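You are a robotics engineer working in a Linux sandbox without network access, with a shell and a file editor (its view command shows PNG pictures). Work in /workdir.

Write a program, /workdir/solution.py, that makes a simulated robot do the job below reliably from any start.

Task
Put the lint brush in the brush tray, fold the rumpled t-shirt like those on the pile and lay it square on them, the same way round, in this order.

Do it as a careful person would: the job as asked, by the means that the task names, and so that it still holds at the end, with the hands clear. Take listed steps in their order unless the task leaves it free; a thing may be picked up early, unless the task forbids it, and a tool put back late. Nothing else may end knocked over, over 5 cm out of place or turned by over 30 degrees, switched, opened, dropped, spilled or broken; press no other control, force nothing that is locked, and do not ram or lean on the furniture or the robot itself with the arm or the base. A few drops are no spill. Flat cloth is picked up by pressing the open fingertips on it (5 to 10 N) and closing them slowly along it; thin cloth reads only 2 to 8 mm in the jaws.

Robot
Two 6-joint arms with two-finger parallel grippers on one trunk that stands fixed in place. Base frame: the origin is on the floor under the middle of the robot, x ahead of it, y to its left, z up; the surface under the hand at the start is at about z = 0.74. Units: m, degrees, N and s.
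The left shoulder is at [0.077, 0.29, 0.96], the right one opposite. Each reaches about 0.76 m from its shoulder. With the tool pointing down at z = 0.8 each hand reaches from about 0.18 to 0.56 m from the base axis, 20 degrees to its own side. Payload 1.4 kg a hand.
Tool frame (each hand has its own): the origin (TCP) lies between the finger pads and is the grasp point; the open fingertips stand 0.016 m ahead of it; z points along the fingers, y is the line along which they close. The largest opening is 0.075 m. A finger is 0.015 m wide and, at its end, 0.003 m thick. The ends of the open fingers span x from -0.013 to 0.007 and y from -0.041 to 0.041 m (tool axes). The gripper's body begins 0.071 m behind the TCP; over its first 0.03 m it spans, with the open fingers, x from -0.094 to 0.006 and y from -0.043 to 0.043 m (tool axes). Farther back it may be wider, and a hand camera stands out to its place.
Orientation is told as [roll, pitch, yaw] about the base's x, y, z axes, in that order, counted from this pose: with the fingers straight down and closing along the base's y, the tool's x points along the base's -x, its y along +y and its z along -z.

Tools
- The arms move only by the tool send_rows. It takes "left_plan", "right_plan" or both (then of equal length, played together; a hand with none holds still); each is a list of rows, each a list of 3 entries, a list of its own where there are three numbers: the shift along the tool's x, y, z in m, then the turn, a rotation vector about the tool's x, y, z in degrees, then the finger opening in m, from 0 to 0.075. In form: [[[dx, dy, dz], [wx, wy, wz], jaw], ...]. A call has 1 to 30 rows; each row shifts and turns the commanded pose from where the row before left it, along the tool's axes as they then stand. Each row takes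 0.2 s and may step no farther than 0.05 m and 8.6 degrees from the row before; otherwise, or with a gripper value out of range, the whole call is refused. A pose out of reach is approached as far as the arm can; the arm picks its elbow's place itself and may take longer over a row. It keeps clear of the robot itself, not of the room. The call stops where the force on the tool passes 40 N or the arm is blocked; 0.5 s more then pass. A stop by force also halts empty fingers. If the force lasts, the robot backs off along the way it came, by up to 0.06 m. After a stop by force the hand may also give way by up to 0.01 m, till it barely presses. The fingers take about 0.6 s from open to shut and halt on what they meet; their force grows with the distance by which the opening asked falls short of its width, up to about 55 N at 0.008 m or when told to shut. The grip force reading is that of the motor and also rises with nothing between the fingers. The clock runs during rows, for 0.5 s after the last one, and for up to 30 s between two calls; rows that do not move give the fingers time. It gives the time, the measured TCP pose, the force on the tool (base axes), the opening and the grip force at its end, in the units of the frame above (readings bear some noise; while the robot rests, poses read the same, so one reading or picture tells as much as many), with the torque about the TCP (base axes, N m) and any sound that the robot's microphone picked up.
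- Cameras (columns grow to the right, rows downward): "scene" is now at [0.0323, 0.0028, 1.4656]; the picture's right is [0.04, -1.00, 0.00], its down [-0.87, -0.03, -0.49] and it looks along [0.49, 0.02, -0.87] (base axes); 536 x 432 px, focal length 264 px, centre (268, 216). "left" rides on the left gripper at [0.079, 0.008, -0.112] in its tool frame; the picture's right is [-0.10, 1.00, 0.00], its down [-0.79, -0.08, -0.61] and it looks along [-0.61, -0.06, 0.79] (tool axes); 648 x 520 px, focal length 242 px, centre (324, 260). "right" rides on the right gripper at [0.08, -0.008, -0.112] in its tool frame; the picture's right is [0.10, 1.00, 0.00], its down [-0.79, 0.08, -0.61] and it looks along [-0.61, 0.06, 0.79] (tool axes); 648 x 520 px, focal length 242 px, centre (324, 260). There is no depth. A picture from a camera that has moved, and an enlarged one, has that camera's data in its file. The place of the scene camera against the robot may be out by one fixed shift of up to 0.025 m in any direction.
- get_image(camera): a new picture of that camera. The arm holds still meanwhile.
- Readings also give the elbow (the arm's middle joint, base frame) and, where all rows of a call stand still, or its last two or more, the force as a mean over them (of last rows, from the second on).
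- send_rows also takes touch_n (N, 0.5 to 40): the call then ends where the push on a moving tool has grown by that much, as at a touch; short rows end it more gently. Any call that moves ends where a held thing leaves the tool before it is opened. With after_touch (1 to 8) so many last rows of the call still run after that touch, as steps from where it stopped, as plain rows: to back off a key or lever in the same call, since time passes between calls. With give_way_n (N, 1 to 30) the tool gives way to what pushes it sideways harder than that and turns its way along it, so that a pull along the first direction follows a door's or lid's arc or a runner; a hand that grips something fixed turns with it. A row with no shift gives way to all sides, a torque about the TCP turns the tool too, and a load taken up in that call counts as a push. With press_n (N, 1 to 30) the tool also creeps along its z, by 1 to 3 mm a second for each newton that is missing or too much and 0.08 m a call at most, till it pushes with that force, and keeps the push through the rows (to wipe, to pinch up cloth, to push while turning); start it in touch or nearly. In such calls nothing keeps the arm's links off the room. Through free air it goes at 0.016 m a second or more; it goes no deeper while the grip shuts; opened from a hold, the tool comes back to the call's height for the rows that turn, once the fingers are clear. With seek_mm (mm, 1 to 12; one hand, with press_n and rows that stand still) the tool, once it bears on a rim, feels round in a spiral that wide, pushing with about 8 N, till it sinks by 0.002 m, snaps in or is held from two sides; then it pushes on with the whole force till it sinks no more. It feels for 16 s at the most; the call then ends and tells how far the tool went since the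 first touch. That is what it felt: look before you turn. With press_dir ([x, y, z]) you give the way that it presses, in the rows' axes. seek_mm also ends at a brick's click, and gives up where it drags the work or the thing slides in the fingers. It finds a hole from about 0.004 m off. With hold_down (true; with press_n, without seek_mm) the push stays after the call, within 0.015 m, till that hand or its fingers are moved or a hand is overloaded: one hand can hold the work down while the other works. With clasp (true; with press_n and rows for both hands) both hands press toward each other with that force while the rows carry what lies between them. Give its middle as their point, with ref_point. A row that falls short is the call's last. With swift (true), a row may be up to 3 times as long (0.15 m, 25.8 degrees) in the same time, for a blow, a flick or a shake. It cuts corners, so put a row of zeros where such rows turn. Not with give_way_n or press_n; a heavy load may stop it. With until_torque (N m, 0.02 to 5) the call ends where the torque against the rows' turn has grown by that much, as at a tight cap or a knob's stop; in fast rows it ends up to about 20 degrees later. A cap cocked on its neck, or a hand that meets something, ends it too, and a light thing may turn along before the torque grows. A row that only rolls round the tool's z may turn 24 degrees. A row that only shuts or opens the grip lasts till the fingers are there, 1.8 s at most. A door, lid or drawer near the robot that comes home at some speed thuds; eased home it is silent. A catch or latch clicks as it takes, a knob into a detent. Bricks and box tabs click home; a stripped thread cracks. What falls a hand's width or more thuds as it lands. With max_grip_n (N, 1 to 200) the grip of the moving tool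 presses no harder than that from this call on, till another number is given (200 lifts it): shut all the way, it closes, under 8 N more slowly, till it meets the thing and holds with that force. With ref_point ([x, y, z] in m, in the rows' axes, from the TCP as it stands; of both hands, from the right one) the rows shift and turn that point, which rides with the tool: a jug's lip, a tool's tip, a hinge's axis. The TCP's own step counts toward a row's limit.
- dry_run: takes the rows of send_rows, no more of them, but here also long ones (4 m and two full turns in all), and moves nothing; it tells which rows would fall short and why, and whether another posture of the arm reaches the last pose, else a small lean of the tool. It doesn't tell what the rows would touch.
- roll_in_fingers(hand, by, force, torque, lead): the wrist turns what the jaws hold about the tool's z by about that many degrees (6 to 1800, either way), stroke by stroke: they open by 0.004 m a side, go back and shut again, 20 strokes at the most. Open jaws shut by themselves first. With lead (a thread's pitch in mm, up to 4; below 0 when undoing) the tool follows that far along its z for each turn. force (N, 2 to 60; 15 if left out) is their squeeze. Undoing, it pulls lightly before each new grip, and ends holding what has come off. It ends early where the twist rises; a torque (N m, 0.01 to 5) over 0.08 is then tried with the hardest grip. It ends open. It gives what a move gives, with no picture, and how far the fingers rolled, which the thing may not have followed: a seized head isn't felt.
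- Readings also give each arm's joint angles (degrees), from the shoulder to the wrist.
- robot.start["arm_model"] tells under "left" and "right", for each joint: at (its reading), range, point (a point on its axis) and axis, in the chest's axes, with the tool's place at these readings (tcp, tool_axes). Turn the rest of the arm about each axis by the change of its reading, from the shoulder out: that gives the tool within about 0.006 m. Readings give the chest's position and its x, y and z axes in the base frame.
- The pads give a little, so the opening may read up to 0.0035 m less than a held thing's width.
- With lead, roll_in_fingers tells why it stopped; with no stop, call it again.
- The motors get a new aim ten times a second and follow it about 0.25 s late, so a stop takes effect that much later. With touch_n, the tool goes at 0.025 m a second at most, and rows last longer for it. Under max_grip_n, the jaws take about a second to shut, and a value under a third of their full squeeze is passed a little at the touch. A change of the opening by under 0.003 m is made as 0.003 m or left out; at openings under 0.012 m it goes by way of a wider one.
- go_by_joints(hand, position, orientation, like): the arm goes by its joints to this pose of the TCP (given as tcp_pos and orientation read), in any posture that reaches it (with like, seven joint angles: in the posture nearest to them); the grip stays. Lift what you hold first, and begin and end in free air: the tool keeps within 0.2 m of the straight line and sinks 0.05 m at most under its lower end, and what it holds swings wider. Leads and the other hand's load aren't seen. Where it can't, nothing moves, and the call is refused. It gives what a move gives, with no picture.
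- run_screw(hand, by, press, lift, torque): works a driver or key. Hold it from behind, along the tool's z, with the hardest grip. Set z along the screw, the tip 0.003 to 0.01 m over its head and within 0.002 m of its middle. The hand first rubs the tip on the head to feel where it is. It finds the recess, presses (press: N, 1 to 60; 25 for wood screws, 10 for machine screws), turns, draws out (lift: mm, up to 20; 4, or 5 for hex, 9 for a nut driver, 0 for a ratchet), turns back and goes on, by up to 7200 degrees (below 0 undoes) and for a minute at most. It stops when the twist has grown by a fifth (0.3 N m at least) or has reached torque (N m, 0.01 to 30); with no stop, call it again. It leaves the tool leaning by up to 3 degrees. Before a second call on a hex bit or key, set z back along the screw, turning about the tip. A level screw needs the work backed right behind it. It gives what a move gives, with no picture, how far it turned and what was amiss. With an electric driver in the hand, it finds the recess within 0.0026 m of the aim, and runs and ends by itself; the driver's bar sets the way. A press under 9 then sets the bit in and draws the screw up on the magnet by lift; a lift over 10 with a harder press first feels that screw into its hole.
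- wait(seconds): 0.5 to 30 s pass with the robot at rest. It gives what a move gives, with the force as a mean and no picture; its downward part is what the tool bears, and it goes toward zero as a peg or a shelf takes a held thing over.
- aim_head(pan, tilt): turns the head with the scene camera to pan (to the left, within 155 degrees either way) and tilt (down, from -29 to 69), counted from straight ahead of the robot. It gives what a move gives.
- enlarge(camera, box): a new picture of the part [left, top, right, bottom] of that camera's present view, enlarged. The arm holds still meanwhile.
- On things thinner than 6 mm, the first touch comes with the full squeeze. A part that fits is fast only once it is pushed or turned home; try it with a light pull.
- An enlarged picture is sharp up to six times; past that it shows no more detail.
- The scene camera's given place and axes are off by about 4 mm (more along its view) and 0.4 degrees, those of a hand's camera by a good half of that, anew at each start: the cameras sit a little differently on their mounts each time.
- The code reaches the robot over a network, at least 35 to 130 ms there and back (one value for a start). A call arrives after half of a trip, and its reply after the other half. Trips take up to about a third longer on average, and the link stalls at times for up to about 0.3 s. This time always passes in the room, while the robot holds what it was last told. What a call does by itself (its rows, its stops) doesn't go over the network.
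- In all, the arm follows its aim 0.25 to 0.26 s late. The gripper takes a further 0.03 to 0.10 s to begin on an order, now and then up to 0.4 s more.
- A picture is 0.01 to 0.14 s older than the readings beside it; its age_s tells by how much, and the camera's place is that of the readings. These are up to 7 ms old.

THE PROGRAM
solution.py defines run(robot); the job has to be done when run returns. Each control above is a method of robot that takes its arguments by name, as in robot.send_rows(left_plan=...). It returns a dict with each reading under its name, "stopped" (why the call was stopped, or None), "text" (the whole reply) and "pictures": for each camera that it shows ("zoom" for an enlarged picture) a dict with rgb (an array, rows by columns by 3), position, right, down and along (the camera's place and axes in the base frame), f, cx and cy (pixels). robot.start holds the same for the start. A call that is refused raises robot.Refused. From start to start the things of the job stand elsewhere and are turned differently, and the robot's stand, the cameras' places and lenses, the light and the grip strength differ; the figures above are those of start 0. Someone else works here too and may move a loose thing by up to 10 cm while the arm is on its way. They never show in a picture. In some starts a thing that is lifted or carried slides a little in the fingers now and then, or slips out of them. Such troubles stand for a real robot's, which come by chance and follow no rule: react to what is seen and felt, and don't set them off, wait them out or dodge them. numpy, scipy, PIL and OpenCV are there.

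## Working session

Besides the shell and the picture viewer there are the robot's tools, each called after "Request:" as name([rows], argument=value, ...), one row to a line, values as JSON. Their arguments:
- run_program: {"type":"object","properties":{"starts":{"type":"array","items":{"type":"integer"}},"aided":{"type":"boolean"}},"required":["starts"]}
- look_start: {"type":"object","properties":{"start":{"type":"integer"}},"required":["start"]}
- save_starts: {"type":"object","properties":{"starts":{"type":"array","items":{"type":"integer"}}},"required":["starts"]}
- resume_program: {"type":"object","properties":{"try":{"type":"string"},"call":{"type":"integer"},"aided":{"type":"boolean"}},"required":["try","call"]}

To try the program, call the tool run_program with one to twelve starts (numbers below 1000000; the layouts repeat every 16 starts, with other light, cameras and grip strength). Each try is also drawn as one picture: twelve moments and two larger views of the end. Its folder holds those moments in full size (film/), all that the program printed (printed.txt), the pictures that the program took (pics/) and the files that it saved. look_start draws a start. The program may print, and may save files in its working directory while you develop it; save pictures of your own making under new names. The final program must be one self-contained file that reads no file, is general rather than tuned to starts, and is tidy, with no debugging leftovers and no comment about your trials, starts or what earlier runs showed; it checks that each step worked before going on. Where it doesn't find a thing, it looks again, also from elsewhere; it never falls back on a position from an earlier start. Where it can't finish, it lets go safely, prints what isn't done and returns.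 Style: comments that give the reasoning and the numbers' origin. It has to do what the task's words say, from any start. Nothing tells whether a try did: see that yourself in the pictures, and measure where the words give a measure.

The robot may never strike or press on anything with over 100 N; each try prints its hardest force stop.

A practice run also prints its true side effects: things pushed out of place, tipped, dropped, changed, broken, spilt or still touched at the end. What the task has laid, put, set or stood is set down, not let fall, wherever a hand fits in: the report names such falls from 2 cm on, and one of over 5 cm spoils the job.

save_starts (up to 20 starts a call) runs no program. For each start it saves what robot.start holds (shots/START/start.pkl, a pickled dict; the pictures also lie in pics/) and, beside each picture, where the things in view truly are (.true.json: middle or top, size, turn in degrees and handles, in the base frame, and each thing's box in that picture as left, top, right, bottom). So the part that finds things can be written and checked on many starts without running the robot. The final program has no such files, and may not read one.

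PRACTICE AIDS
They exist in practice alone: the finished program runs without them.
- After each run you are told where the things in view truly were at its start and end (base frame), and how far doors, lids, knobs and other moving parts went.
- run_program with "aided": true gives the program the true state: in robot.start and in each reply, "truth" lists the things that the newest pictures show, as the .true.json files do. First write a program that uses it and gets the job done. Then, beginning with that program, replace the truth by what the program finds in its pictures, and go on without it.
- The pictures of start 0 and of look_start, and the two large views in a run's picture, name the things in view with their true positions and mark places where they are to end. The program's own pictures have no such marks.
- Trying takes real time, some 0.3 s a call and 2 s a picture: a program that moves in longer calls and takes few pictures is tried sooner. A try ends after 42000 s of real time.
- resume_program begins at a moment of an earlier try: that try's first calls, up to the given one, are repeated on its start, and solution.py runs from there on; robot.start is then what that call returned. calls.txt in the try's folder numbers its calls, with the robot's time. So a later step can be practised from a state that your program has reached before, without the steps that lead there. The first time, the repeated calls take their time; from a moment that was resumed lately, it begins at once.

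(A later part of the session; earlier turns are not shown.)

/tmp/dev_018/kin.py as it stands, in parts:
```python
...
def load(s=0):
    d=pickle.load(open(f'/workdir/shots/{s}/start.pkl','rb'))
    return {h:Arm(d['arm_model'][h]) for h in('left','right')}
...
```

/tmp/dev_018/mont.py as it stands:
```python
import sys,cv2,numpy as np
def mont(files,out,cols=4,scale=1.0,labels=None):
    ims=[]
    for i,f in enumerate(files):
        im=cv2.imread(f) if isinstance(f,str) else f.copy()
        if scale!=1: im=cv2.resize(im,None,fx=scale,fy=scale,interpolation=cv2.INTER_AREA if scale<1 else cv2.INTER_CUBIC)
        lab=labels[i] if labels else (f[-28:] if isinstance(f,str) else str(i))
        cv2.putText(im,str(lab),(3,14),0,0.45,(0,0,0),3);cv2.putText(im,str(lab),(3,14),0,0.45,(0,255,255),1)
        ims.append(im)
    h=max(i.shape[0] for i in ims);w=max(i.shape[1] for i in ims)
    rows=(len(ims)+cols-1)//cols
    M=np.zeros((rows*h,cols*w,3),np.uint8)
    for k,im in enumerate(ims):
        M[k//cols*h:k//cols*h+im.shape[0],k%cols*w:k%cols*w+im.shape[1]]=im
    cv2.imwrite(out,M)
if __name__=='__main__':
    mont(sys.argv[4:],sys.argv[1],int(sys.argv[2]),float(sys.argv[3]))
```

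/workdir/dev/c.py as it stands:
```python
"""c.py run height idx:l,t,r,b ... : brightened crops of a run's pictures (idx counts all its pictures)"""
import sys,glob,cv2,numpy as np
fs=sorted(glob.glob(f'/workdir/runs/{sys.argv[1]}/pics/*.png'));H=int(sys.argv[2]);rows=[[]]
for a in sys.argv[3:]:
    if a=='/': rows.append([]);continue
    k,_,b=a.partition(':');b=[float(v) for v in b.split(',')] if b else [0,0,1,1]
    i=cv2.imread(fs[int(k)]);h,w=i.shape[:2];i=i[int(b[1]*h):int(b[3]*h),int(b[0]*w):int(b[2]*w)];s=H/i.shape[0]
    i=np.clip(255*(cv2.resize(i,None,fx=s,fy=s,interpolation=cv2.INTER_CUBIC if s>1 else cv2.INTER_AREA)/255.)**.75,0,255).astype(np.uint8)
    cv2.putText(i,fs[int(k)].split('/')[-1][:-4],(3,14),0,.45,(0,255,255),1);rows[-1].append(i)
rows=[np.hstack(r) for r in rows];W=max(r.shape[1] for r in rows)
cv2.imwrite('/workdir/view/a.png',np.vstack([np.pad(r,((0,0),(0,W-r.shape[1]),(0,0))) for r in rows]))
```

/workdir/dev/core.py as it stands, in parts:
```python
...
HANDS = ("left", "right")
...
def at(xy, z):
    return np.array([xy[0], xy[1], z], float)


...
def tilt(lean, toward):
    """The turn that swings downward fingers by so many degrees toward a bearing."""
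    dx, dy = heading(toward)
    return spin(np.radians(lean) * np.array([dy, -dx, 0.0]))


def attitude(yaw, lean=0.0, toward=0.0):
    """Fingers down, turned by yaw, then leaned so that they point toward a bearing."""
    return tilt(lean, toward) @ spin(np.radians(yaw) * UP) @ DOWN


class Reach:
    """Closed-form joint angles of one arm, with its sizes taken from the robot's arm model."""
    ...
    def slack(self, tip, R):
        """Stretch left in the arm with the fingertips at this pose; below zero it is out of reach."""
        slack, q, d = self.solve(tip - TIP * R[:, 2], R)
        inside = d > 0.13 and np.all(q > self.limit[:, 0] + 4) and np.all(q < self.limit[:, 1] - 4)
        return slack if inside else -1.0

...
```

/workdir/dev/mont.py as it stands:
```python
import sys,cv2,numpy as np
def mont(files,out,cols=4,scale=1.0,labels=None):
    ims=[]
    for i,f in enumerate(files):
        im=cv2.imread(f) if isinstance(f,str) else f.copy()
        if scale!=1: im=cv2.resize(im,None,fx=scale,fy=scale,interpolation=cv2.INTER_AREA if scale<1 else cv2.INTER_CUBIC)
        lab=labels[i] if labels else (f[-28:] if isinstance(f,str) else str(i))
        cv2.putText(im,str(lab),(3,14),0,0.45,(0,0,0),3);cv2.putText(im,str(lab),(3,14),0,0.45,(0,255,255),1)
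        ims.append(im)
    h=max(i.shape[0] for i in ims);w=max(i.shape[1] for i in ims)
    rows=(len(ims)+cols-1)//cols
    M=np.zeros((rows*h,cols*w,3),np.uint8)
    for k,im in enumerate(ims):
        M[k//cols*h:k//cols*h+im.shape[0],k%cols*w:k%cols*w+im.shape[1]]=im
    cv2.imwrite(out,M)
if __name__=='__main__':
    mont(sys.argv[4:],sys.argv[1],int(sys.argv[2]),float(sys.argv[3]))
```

View /workdir/view/a.png

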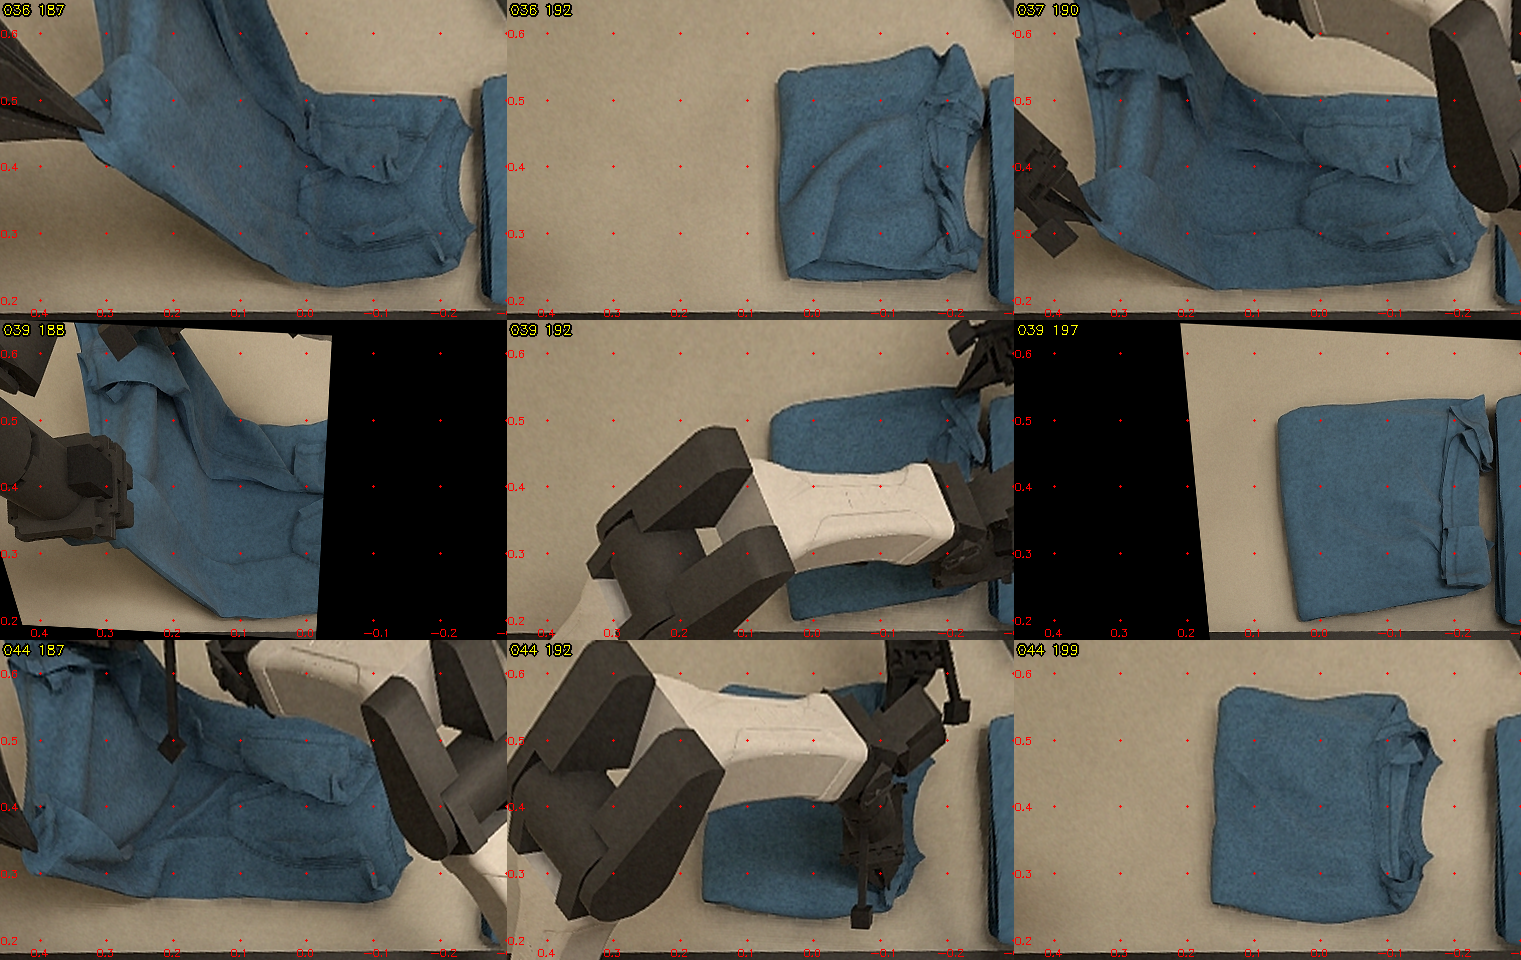

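```bash
cd /workdir; cat > /tmp/r.py <<'E'
import sys,pickle;sys.path.insert(0,'/workdir/dev')
from motion import *
st=pickle.load(open('/workdir/shots/0/start.pkl','rb'))
R={h:Reach(st['arm_model'][h],st['chest position']) for h in HANDS}
r=R['right'];print(r.upper,r.fore,r.neck,r.tool,r.limit,r.base,r.shoulder)
print('right near side max y')
for lean in (0,20,30,36,40,44):
    A=tilt(5,0)@attitude(90,lean,90)
    ys=[y for y in np.arange(-.2,.45,.005) if r.slack(at((.24,y),.79),A)>.01 and r.slack(at((.24,y),.74),A)>.006]
    print(lean,ys and (round(min(ys),3),round(max(ys),3)))
print('right far side max x')
for y in(-.2,-.15,-.1):
  for dip in(0,6,10):
    o=[]
    for lean in (0,20,30,40):
        A=tilt(dip,180)@attitude(90,lean,90)
        xs=[x for x in np.arange(.3,.7,.005) if r.slack(at((x,y),.79),A)>.014 and r.slack(at((x,y),.74),A)>.008]
        o.append(xs and round(max(xs),3))
    print(y,dip,o)
l=R['left'];print('left far side max x')
for y in(.3,.2,.1,0,-.1,-.15):
    o=[]
    for lean in (0,20,30,40):
        A=tilt(5,180)@attitude(-90,lean,-90)
        xs=[x for x in np.arange(.3,.7,.005) if l.slack(at((x,y),.79),A)>.014 and l.slack(at((x,y),.74),A)>.008]
        o.append(xs and round(max(xs),3))
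    print(y,o,l.lean(at((.49,y),.77),attitude(-45)))
E
python3 /tmp/r.py; cat dev/clear.py dev/sim.py dev/fake.py
```

```text
0.2640243549371913 0.25224904360571915 0.07400962827883086 [ 4.40430732e-02 -3.48842349e-05  1.66258289e-01] [[ -88.   88.]
 [   2.  178.]
 [-118.  118.]] [ 0.06 -0.3 ] [0.02004495 0.9599    ]
right near side max y
0 (np.float64(-0.2), np.float64(0.15))
20 (np.float64(-0.2), np.float64(0.24))
30 (np.float64(-0.2), np.float64(0.285))
36 (np.float64(-0.2), np.float64(0.31))
40 (np.float64(-0.2), np.float64(0.325))
44 (np.float64(-0.2), np.float64(0.345))
right far side max x
-0.2 0 [np.float64(0.55), np.float64(0.57), np.float64(0.575), np.float64(0.575)]
-0.2 6 [np.float64(0.525), np.float64(0.545), np.float64(0.55), np.float64(0.55)]
-0.2 10 [np.float64(0.51), np.float64(0.525), np.float64(0.53), np.float64(0.535)]
-0.15 0 [np.float64(0.535), np.float64(0.56), np.float64(0.57), np.float64(0.58)]
-0.15 6 [np.float64(0.51), np.float64(0.535), np.float64(0.545), np.float64(0.555)]
-0.15 10 [np.float64(0.49), np.float64(0.52), np.float64(0.53), np.float64(0.535)]
-0.1 0 [np.float64(0.51), np.float64(0.55), np.float64(0.565), np.float64(0.575)]
-0.1 6 [np.float64(0.485), np.float64(0.52), np.float64(0.54), np.float64(0.55)]
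-0.1 10 [np.float64(0.465), np.float64(0.505), np.float64(0.52), np.float64(0.535)]
left far side max x
0.3 [np.float64(0.55), np.float64(0.55), np.float64(0.545), np.float64(0.535)] 0
0.2 [np.float64(0.53), np.float64(0.545), np.float64(0.555), np.float64(0.555)] 0
0.1 [np.float64(0.49), np.float64(0.525), np.float64(0.54), np.float64(0.555)] 0
0 [np.float64(0.42), np.float64(0.485), np.float64(0.51), np.float64(0.535)] 12
-0.1 [[], np.float64(0.41), np.float64(0.45), np.float64(0.49)] 27
-0.15 [[], np.float64(0.355), np.float64(0.41), np.float64(0.455)] 33
"""capsule model of the arms: clearance between them, to the wall, platform and table"""
import pickle,numpy as np
from core import *
S=pickle.load(open('/workdir/shots/1/start.pkl','rb'))
REACH={h:Reach(S['arm_model'][h],S['chest position']) for h in HANDS}
def parts(h,tcp,R):
    r=REACH[h];wrist=tcp-R@r.tool;out=at(unit(wrist[:2]-r.base),0);z=R[:,2];u=unit([z@out,z[2]])
    v=np.array([np.linalg.norm(wrist[:2]-r.base),wrist[2]])-r.neck*u-r.shoulder;d=np.linalg.norm(v)
    a=np.arccos(np.clip((d*d+r.upper**2-r.fore**2)/(2*d*r.upper),-1,1));e=r.shoulder+r.upper*heading(bearing(v)+np.degrees(a))
    P=lambda q:at(r.base,q[1])+out*q[0]
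    T=lambda *q:tcp+R@np.array(q)
    segs={'base':(at(r.base,.89),P(r.shoulder),.05),'upper':(P(r.shoulder),P(e),.045),'fore':(P(e),P(r.shoulder+v),.045),'neck':(P(r.shoulder+v),wrist,.04),
          'hand':(wrist,T(-.044,0,-.105),.036),'rail':(T(-.044,-.025,-.09),T(-.044,.025,-.09),.03),'rail2':(T(-.075,0,-.086),T(-.01,0,-.086),.02),'cam':(T(-.02,0,-.125),T(.08,0,-.115),.018),'finger':(T(-.04,0,-.07),T(0,0,.006),.01)}
    s=np.linspace(0,1,9)[:,None]
    return {k:(a+(b-a)*s,rad) for k,(a,b,rad) in segs.items()}
def clearance(poses,margin=0):
    P={h:parts(h,*poses[h]) for h in HANDS};out=[]
    for k,(a,ra) in P['left'].items():
        for m,(b,rb) in P['right'].items(): out.append((np.linalg.norm(a[:,None]-b,axis=2).min()-ra-rb-margin-(.02 if margin and 'upper' in (k,m) else 0),f'L{k}-R{m}'))
    for h in HANDS:
        out.append((room(poses[h][0]+TIP*poses[h][1][:,2],poses[h][1])+.008,h+' platform'))
        for k,(a,r) in P[h].items():
            out.append((.495-a[:,1].max()-r+.015,f'{h} {k}-wall'))
            if k!='finger':
                top=np.where((a[:,1]<-.24)&(a[:,0]<.56),.78,.74);out.append(((a[:,2]-top).min()-r+.015,f'{h} {k}-table'))
            if k not in('base','upper'): out.append((np.linalg.norm(a[:,:2]-[0,0],axis=1).min()-r-.04,f'{h} {k}-post'))
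    return min(out)
import sys,os;sys.path.insert(0,'/workdir/dev')
import fake,cloth,dbg,shape,motion
from cloth import *
from top import loadpic
os.makedirs('/tmp/f_start0',exist_ok=True)
Z='/workdir/runs/016_start1/pics/030_zoom.png'
base=loadpic(Z)
def paint(poly):
    """the start picture with the shirt replaced by a polygon"""
    p=dict(base);im=p['rgb'].copy();q=dict(p,position=p['position']+[.004,.001,-.013])
    P=lambda pts:np.round(project(q,[(x,y,.745) for x,y in pts])).astype(np.int32)
    cv2.fillPoly(im,[P([(.19,.3),(.66,.3),(.66,-.18),(.63,-.25),(.19,-.25)])],[200,185,165]);cv2.fillPoly(im,[P([(x+.012,y) for x,y in poly])],[65,105,145]);p['rgb']=im;return p
DOWNP=[(.215,.435),(.6,.435),(.6,.05),(.66,.02),(.72,-.08),(.5,-.2),(.44,-.225),(.43,-.21),(.36,-.2),(.29,-.21),(.278,-.225),(.215,-.205)]
STRIP=[(.215,.435),(.5,.435),(.5,-.205),(.44,-.225),(.43,-.21),(.36,-.2),(.29,-.21),(.278,-.225),(.215,-.205)]
PLEAT=[(.23,.135),(.51,.135)]+STRIP[2:]
PACK=[(.215,.135),(.5,.135)]+STRIP[2:]
class F(fake.Fake):
    cur=base
    def enlarge(s,**k): return {'pictures':{'zoom':s.cur}}
os.chdir('/tmp/f_start0');f=F([]);r=dbg.Spy(f);b=Body(r);b.face_table();b.park();b.view=loadpic('/workdir/runs/016_start1/pics/002_scene.png')
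cloth.sight=lambda plan,near,pile,guess:(guess,0)
g0=Body.glance
def glance(self,hand,xy,z=.745,size=.12):
    p=g0(self,hand,xy,z,size);p.blue[:]=False;return p
Body.glance=glance
pile=Pile(b.look());print(pile.middle,pile.length,pile.width,pile.yaw)
def stage(n,fn,poly=None,**k):
    print('--',n,'from call',f.t)
    if poly: f.cur=paint(poly)
    return fn(b,pile,**k)
UP1=[(.215,.44),(.6,.435),(.59,.05),(.63,.04),(.69,-.06),(.5,-.19),(.44,-.225),(.43,-.21),(.36,-.2),(.29,-.21),(.278,-.225),(.215,-.205)]
if __name__=='__main__':
    stage('spread',spread);stage('turn',turn_over,UP1);stage('far',fold_far,DOWNP);s=stage('pleat',pleat,STRIP);stage('hem',fold_hem,PLEAT,strip=s);stage('stack',stack,PACK);print(f.now['clock'])
"""dry run of the solution against saved pictures: checks code paths and reach"""
import sys,pickle,glob,numpy as np,os
from top import loadpic
from core import *
from clear import clearance
class Fake:
    Refused=RuntimeError
    def __init__(s,zooms):
        s.start=pickle.load(open('/workdir/shots/1/start.pkl','rb'));s.now=dict(s.start);s.now.pop('pictures');s.zooms=list(zooms);s.t=0
        s.reach={h:Reach(s.start['arm_model'][h],s.start['chest position']) for h in HANDS}
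    def send_rows(s,**kw):
        r=dict(s.now);pose={h:(np.array(r[h+'_tcp_pos']),Rotation.from_euler('xyz',r[h+'_orientation'],degrees=True).as_matrix()@DOWN) for h in HANDS}
        n=max(len(v) for k,v in kw.items() if k.endswith('_plan'));worst=(1,'');bad=None
        for i in range(n):
            for h in HANDS:
                if h+'_plan' not in kw: continue
                d,w,j=kw[h+'_plan'][i];p,R=pose[h];k=3 if kw.get('swift') else 1
                assert np.linalg.norm(d)<=.05*k and np.linalg.norm(w)<=8.6*k,(d,w)
                p=p+R@d;R=R@spin(np.radians(w));pose[h]=p,R
                sl,q,dd=s.reach[h].solve(p,R)
                if sl<.001 or dd<.1 or (np.abs(q-[0,90,0])>[87,87,117]).any(): bad=(h,i,np.round(p,3),round(sl,3),np.round(q),round(dd,2))
                r[h+'_tcp_pos']=list(np.round(p,5));r[h+'_orientation']=list(Rotation.from_matrix(R@DOWN).as_euler('xyz',degrees=True));r[h+'_width']=max(j,.004)
            c=clearance(pose,.035)
            if c[0]<worst[0]: worst=(round(c[0],3),c[1],i,[np.round(pose[h][0],2).tolist() for h in HANDS])
        if bad: print('UNREACH call',s.t,*bad)
        if worst[0]<.015: print('CLOSE call',s.t,*worst)
        s.t+=1;r['clock']=round(r['clock']+.2*n+.6,1);s.now=r;return r
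    def aim_head(s,**k): return s.now
    def get_image(s,camera): return {'pictures':{camera:loadpic('/workdir/runs/007_start1/pics/003_scene.png') if camera=='scene' else s.start['pictures'][camera]}}
    def enlarge(s,**k): return {'pictures':{'zoom':loadpic(s.zooms.pop(0) if len(s.zooms)>1 else s.zooms[0])}}
if __name__=='__main__':
    os.makedirs('/tmp/f_start0',exist_ok=True);zs=[os.path.abspath(z) for z in sys.argv[1:]];os.chdir('/tmp/f_start0')
    import runpy
    runpy.run_path('/workdir/solution.py')['run'](Fake(zs))
```

```bash
cd /workdir; ls runs/045_start0/pics/*.png | xargs -n1 basename | tr '\n' ' '; python3 dev/c.py 045_start0 420 -1 -3:.3,.0,1,.8 -4:.3,0,1,.8 / -5:.2,0,.9,.8 -7 -8; cp view/a.png view/b.png; cd dev; python3 fin.py 2 .001 '04[35]_start0'
```

```text
176_zoom.png 178_left.png 179_right.png 188_zoom.png 193_zoom.png 194_left.png 195_right.png 199_zoom.png 200_zoom.png 202_left.png 211_right.png 218_right.png 220_zoom.png 222_scene.png 224_scene.png 225_right.png 227_scene.png 230_zoom.png 236_zoom.png 237_zoom.png 
```

View /workdir/view/b.png

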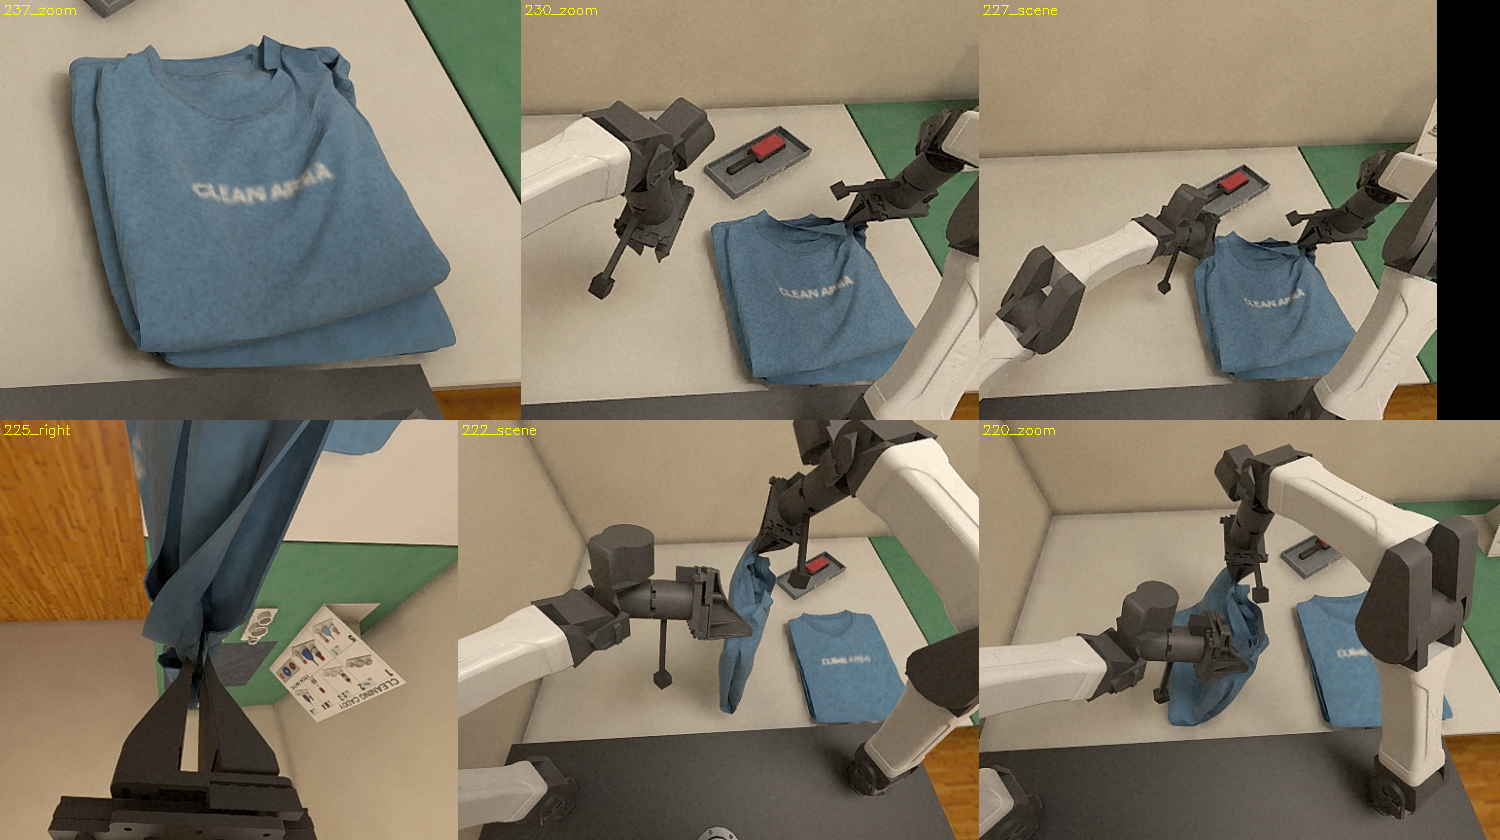

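View /workdir/view/a.png

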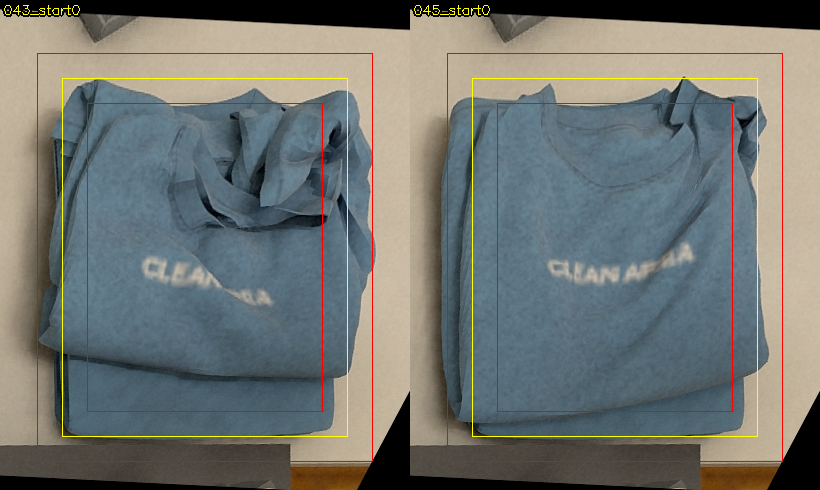

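```bash
cd /workdir; cat /tmp/m1.py dev/lays.py; sed -n 1,200p dev/brush.py; cat dev/stage.py dev/fin.py
```

```text
import sys;sys.path.insert(0,'/workdir/dev')
from lays import *
pm=find_pile(plan_of(sorted(glob.glob('/workdir/runs/020_start4/pics/*zoom.png'))[3]))
for run in sys.argv[1:]:
  for d,tag,f in states(run,('down','up','flat')):
    plan=plan_of(f)
    try:
        mask=shirt_mask(plan,pm);s=FarSide(plan,mask);edge=s.edge
        low,high=np.percentile(edge[:,1],[1,99]);p,a=side_line(plan,mask,np.linspace(low+.06,high-.05,25),0);ac=np.array([a[1],-a[0]])
        c=find_collar(edge,-a);inner=~grown(~mask,.012)
        white=inner&~plan.blue
        L=np.log(plan.light);dog=cv2.GaussianBlur(L,(0,0),1.5)-cv2.GaussianBlur(L,(0,0),5)
        zone=~grown(~mask,.025)&((plan.xy-p)@ac>.13)&(plan.xy[...,1]>.1)
        print(d,tag,'area %.3f'%(mask.sum()*4e-6),'skew %.1f'%(bearing(s.axis)-bearing(a)),'wide %.3f'%((s.point-p)@ac),'len %.3f'%np.ptp(edge@a),'collar',c and sorted(round(float((q-p)@ac),3) for q in c[:2]),c and round(wrap(bearing(c[2])-bearing(-a))),'in %.3f'%s.inward,'tip %.3f'%((s.tip-s.point)@s.across),'white',white.sum(),(inner&(dog>.13)).sum(),'rough %.3f'%dog[zone].std())
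    except Exception as e: print(d,tag,repr(e))
import sys,glob,re;sys.path.insert(0,'/workdir/dev')
from cloth import *
from top import loadpic
def plan_of(f,z=.745):
    p=loadpic(f);return Plan(dict(p,position=p['position']+np.array([.004,.001,-.013])),z,WORK)
def states(run,tags):
    for d in sorted(glob.glob(f'/workdir/runs/{run}_start*'),key=lambda d:int(d.split('start')[-1])):
        txt=open(d+'/log.txt').read();z=sorted(glob.glob(d+'/pics/*zoom.png'))
        for m in re.finditer(r'== state (\w+)',txt):
            k=len(re.findall(r'#\d+ enlarge',txt[:m.start()]))
            if m.group(1).rstrip('0123456789') in tags and k<len(z): yield d.split('/')[-1].replace('_start',':'),m.group(1),z[k]
from motion import *

GRIP_BACK = 0.036
HANDLE = 0.011
RELAY, RELAY_YAW = np.array([0.325, 0.21]), -5.0


def brush_attitude(body, hand, spot, yaw):
    """Fingers across the handle. The right hand takes it leaned, as it has to be at the far tray, so the brush lands nearly flat."""
    reach = body.reach[hand]
    turns = sorted((yaw, yaw + 180), key=lambda turn: abs(wrap(turn)))
    options = [attitude(turns[0], lean, turns[0] + 90) for lean in (22, 26, 30) if hand == "right"]
    options += [reach.leaned(spot, attitude(turn), lean) for turn in turns for lean in range(0, 57, 2)]
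    for R in options:
        if min(reach.slack(spot, R), reach.slack(spot + 0.04 * UP, R)) > 0.012:
            return R
    raise Trouble("the brush is out of reach")


def grip_brush(body, hand, middle, yaw, on_cloth):
    """Grip the handle just behind the head. Returns the gripped point of its axis, the brush's bearing and the tool's attitude."""
    spot = at(middle - GRIP_BACK * heading(yaw), TABLE)
    R = brush_attitude(body, hand, spot, yaw)
    high = 0.06 if spot[1] > 0.19 else 0.1
    body.must({hand: [(spot + [0.02, 0, 0.17], R, OPEN), (spot + high * UP, R, OPEN)]})
    near = body.glance(hand, middle, TABLE + BRUSH_TOP, 0.16)
    pad = find_pad(near)
    body.robot.log('pad', hand, middle.round(3), round(yaw), pad)
    if pad:
        # A pad that looks too long lies higher than the table: on the shirt or on the pile.
        eye = near.pic["position"][2]
        top = eye - (eye - near.z) * PAD_LENGTH / pad[2]
        top = np.clip(top, near.z, near.z + 0.045) if on_cloth else near.z
        yaw += wrap(pad[1] - yaw, 180)
        seen = near.lift(pad[0], top) - PAD_TO_MIDDLE * heading(yaw)
        if np.linalg.norm(seen - middle) > 0.045 + top - near.z:
            raise Trouble("the brush has been moved")
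        spot = at(seen - GRIP_BACK * heading(yaw), top - BRUSH_TOP)
        R = brush_attitude(body, hand, spot, yaw)
    tip = spot + HANDLE * UP + 0.008 * R[:, 2] + 0.014 * abs(R[2, 1]) * UP
    # Along the fingers' own line the handle stays between them, whatever its true height.
    above = tip - 0.04 * R[:, 2]
    body.must({hand: (above, R, 0.058)}, step=0.03)
    body.settle({hand: above}, tries=1)
    body.play(body.tracks({hand: [(body.aim[hand][0] + 0.034 * R[:, 2], None, None)]}, 0.012))
    body.press_shut([hand], TABLE, 2, 0.04)
    if not 0.015 < body.width(hand) < 0.04:
        raise Trouble("the fingers missed the brush's handle")
    return spot + HANDLE * UP, yaw, R, tip


def carry_brush(body, hand, way, step):
    body.must({hand: way}, step=step)
    if body.width(hand) < 0.012:
        raise Trouble("the brush slipped out of the fingers")


def let_go_brush(body, hand):
    p, R = body.aim[hand]
    body.jaws([hand], [0.042])
    body.go({hand: [(p - 0.045 * R[:, 2] + 0.02 * UP, R, None), (p - 0.1 * R[:, 2] + 0.06 * UP, R, None)]}, step=[0.02, 0.045])


def pass_brush_on(body, middle, yaw, on_cloth):
    """The left hand lays the brush where the right hand, which alone reaches the tray, can take it."""
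    hold, yaw, R, tip = grip_brush(body, "left", middle, yaw, on_cloth)
    turn = wrap(RELAY_YAW - yaw, 180)
    R2 = attitude(RELAY_YAW)
    goal = at(RELAY - GRIP_BACK * heading(yaw + turn), TABLE + 0.004)
    carry_brush(body, "left", [(at(goal, tip[2] + 0.025), R2, None), (goal, R2, None)], [0.03, 0.012])
    let_go_brush(body, "left")
    body.park(["left"])


def tray_pose(body, tray, hold, yaw, R, tip):
    """Tool pose that lays the held brush along the tray's middle, rolled as little as the reach allows."""
    centre, tray_yaw = tray[:2]
    along = heading(tray_yaw)
    centre = centre - along * np.clip(0.1 * along @ (centre - body.reach["right"].base), -0.012, 0.012)
    for roll in sorted(range(-20, 51, 2), key=abs):
        for head in (tray_yaw, tray_yaw + 180):
            out = head + 90 if heading(head + 90) @ (centre - body.reach["right"].base) > 0 else head - 90
            out += 0.4 * wrap(body.reach["right"].toward(centre) - out)
            turn = tilt(roll, out) @ spin(np.radians(head - yaw) * UP)
            # A rolled head touches the tray's floor with its edge, 0.024 m from the axis.
            goal = at(centre - GRIP_BACK * heading(head), TABLE + 0.006 + HANDLE + 0.02 * abs(np.sin(np.radians(roll)))) + turn @ (tip - hold)
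            R2 = turn @ R
            if min(body.reach["right"].slack(goal + rise * UP, R2) for rise in (0, 0.035)) > 0.012:
                return goal, R2
    raise Trouble("the tray is out of reach")


def tray_offset(body, tray):
    """How far the right hand's camera sees the tray to the side of where the scene camera put it."""
    centre, yaw = tray[:2]
    near = body.glance("right", centre, TABLE + TRAY_RIM * 0.7, 0.2)
    side = heading(wrap(yaw + 90, 180))
    # Only the picture above the fingertips is free of the gripper.
    free = near.seen & (project(near.pic, np.dstack([near.xy, np.full(near.seen.shape, near.z)]))[..., 1] < project(near.pic, body.pose("right")[0])[1] - 10)
    along, across = (near.xy - centre) @ heading(yaw), (near.xy - centre) @ side
    band = free & (np.abs(along) < 0.1) & (np.abs(across) < 0.095) & ~near.blue
    dull = opened(band & (near.light < 0.7 * np.percentile(near.light[band], 90)), 0.004)
    if dull.sum() < 500:
        return np.zeros(2)
    # The held brush hides the far rim; the near one is 0.056 m from the middle.
    shift = np.percentile(across[dull], 1) + 0.056
    body.robot.log('tray', round(shift, 3), dull.sum())
    return side * shift if abs(shift) < 0.03 else np.zeros(2)


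def put_in_tray(body, middle, yaw, on_cloth):
    body.must({"right": (np.array([0.32, -0.1, 0.935]), attitude(20), None)})
    hold, yaw, R, tip = grip_brush(body, "right", middle, yaw, on_cloth)
    tray = find_tray(body.look())
    if tray is None:
        raise Trouble("the tray is not to be seen")
    goal, R2 = tray_pose(body, tray, hold, yaw, R, tip)
    # Low over the rumpled shirt (0.05 m high), so that a brush that slips doesn't fall far.
    half = R @ spin(Rotation.from_matrix(R.T @ R2).as_rotvec() / 2)
    carry_brush(body, "right", [(at(tip, 0.83), R, None), (np.array([0.47, -0.06, 0.85]), half, None),
                                (at(goal - [0.04, 0, 0], 0.84), R2, None), (goal + 0.04 * UP, R2, None)], [0.025, 0.04, 0.04, 0.025])
    goal = goal + at(tray_offset(body, tray), 0)
    body.play(body.tracks({"right": [(goal + 0.025 * UP + body.aim["right"][0] - body.pose("right")[0], R2, None)]}, 0.015))
    body.settle({"right": goal + 0.025 * UP}, tries=1)
    body.play(body.tracks({"right": [(body.aim["right"][0] - 0.027 * UP, None, None)]}, 0.009))
    let_go_brush(body, "right")
    body.park(["right"])


def in_tray(brush, tray):
    """Both ends of the brush (0.185 x 0.048 m) lie within the tray's floor (0.25 x 0.1 m)."""
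    ends = brush[0] + np.outer([-0.085, 0.085], heading(brush[1])) - tray[0]
    return np.all(np.abs(ends @ heading(tray[1])) < 0.125) and np.all(np.abs(ends @ heading(tray[1] + 90)) < [0.04, 0.025])


def stow_brush(body):
    for attempt in range(8):
        plan = body.look()
        brush, tray = find_brush(plan), find_tray(plan)
        body.robot.log('brush', brush, tray)
        try:
            if not brush or not tray:
                raise Trouble("the brush or its tray is not to be seen")
            if in_tray(brush, tray):
                return
            grip = at(brush[0] - GRIP_BACK * heading(brush[1]), TABLE)
            on_cloth = plan.blue[np.linalg.norm(plan.xy - grip[:2], axis=-1) < 0.04].mean() > 0.35
            if grip[1] > 0.19 and (np.linalg.norm(brush[0] - RELAY) > 0.035 or abs(wrap(brush[1] - RELAY_YAW, 180)) > 20):
                pass_brush_on(body, *brush, on_cloth)
            else:
                put_in_tray(body, *brush, on_cloth)
        except Trouble as trouble:
            print("Brush:", trouble)
            body.give_up_hold()
    raise Trouble("the brush is not in its tray")
"""stage.py run stage... : log lines of the named stages, compact"""
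import sys,re,glob
run=sys.argv[1];want=sys.argv[2].split(',');starts=sys.argv[3:]
for d in sorted(glob.glob(f'runs/{run}_start*')):
    if starts and d.split('start')[-1] not in starts: continue
    txt=open(d+'/log.txt').read();parts=re.split(r'== state (\w+).*\n',txt);print('=====',d)
    for body,name in zip(parts[::2],parts[1::2]+['rest']):
        if name not in want: continue
        out=[]
        for l in body.split('\n'):
            if re.match(r'#\d+ (get_image|enlarge)',l) or l.strip().startswith(('shirt','things')) or not l: continue
            l=re.sub(r"\{'(left|right)_plan': (\d+)(, 'right_plan': \d+)?",r'\2',l);l=re.sub(r" real=\d+|'press_dir': \[.*?\], |'|send_rows|\}| hand out of reach, approached as far as the arm can","",l)
            l=re.sub(r'(\.\d{3})\d+',r'\1',l);l=re.sub(r'\[([-\d]+)\.\d, ([-\d]+)\.\d, ([-\d]+)\.\d\]',r'[\1 \2 \3]',l).replace('0.','.').replace(',','')
            if l.startswith('  '): out[-1]+=' |'+l.strip()
            else: out.append(l)
        print('\n'.join(out))
"""fin.py cols res run_start... : top view of the last zoom with the true outline of the top pile shirt (yellow) and +-2.5 cm (thin)"""
import sys,glob,re,pickle
from top import *
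from mont import mont
from shape import *
cols,res=int(sys.argv[1]),float(sys.argv[2]);ims=[];lab=[]
for pat in sys.argv[3:]:
  pat,_,k=pat.partition(':')
  for d in sorted(glob.glob('/workdir/runs/'+pat),key=lambda d:(d.split('_start')[0],int(d.split('start')[-1]))):
    z=sorted(glob.glob(d+'/pics/*zoom.png'),key=lambda f:int(f.split('/')[-1].split('_')[0]));p=loadpic(z[int(k or -1)]);p['position']=p['position']+np.array([.004,.001,-.013])
    st=sorted(glob.glob(d+'/state_*.pkl'));pile=pickle.load(open(st[0],'rb'))['pile'] if st else None
    area=(.13,.62,-.6,-.19);Plan.CELL=res;pl=Plan(p,.792,area);im=np.clip(255*(pl.rgb[...,::-1]/255.)**.75,0,255).astype(np.uint8).copy()
    if pile is not None:
        a,b=heading(pile.yaw),heading(pile.yaw+90)
        for m,c in((0,(0,255,255)),(.025,(0,0,255)),(-.025,(0,0,255))):
            q=np.array([pl.cell(pile.middle+s*(pile.length/2+m)*a+t*(pile.width/2+m)*b)[::-1] for s,t in((1,1),(1,-1),(-1,-1),(-1,1))])
            cv2.polylines(im,[np.round(q).astype(np.int32)],True,c,1)
    ims.append(im);lab.append(d.split('/')[-1])
mont(ims,'/workdir/view/a.png',cols,1,lab)
```

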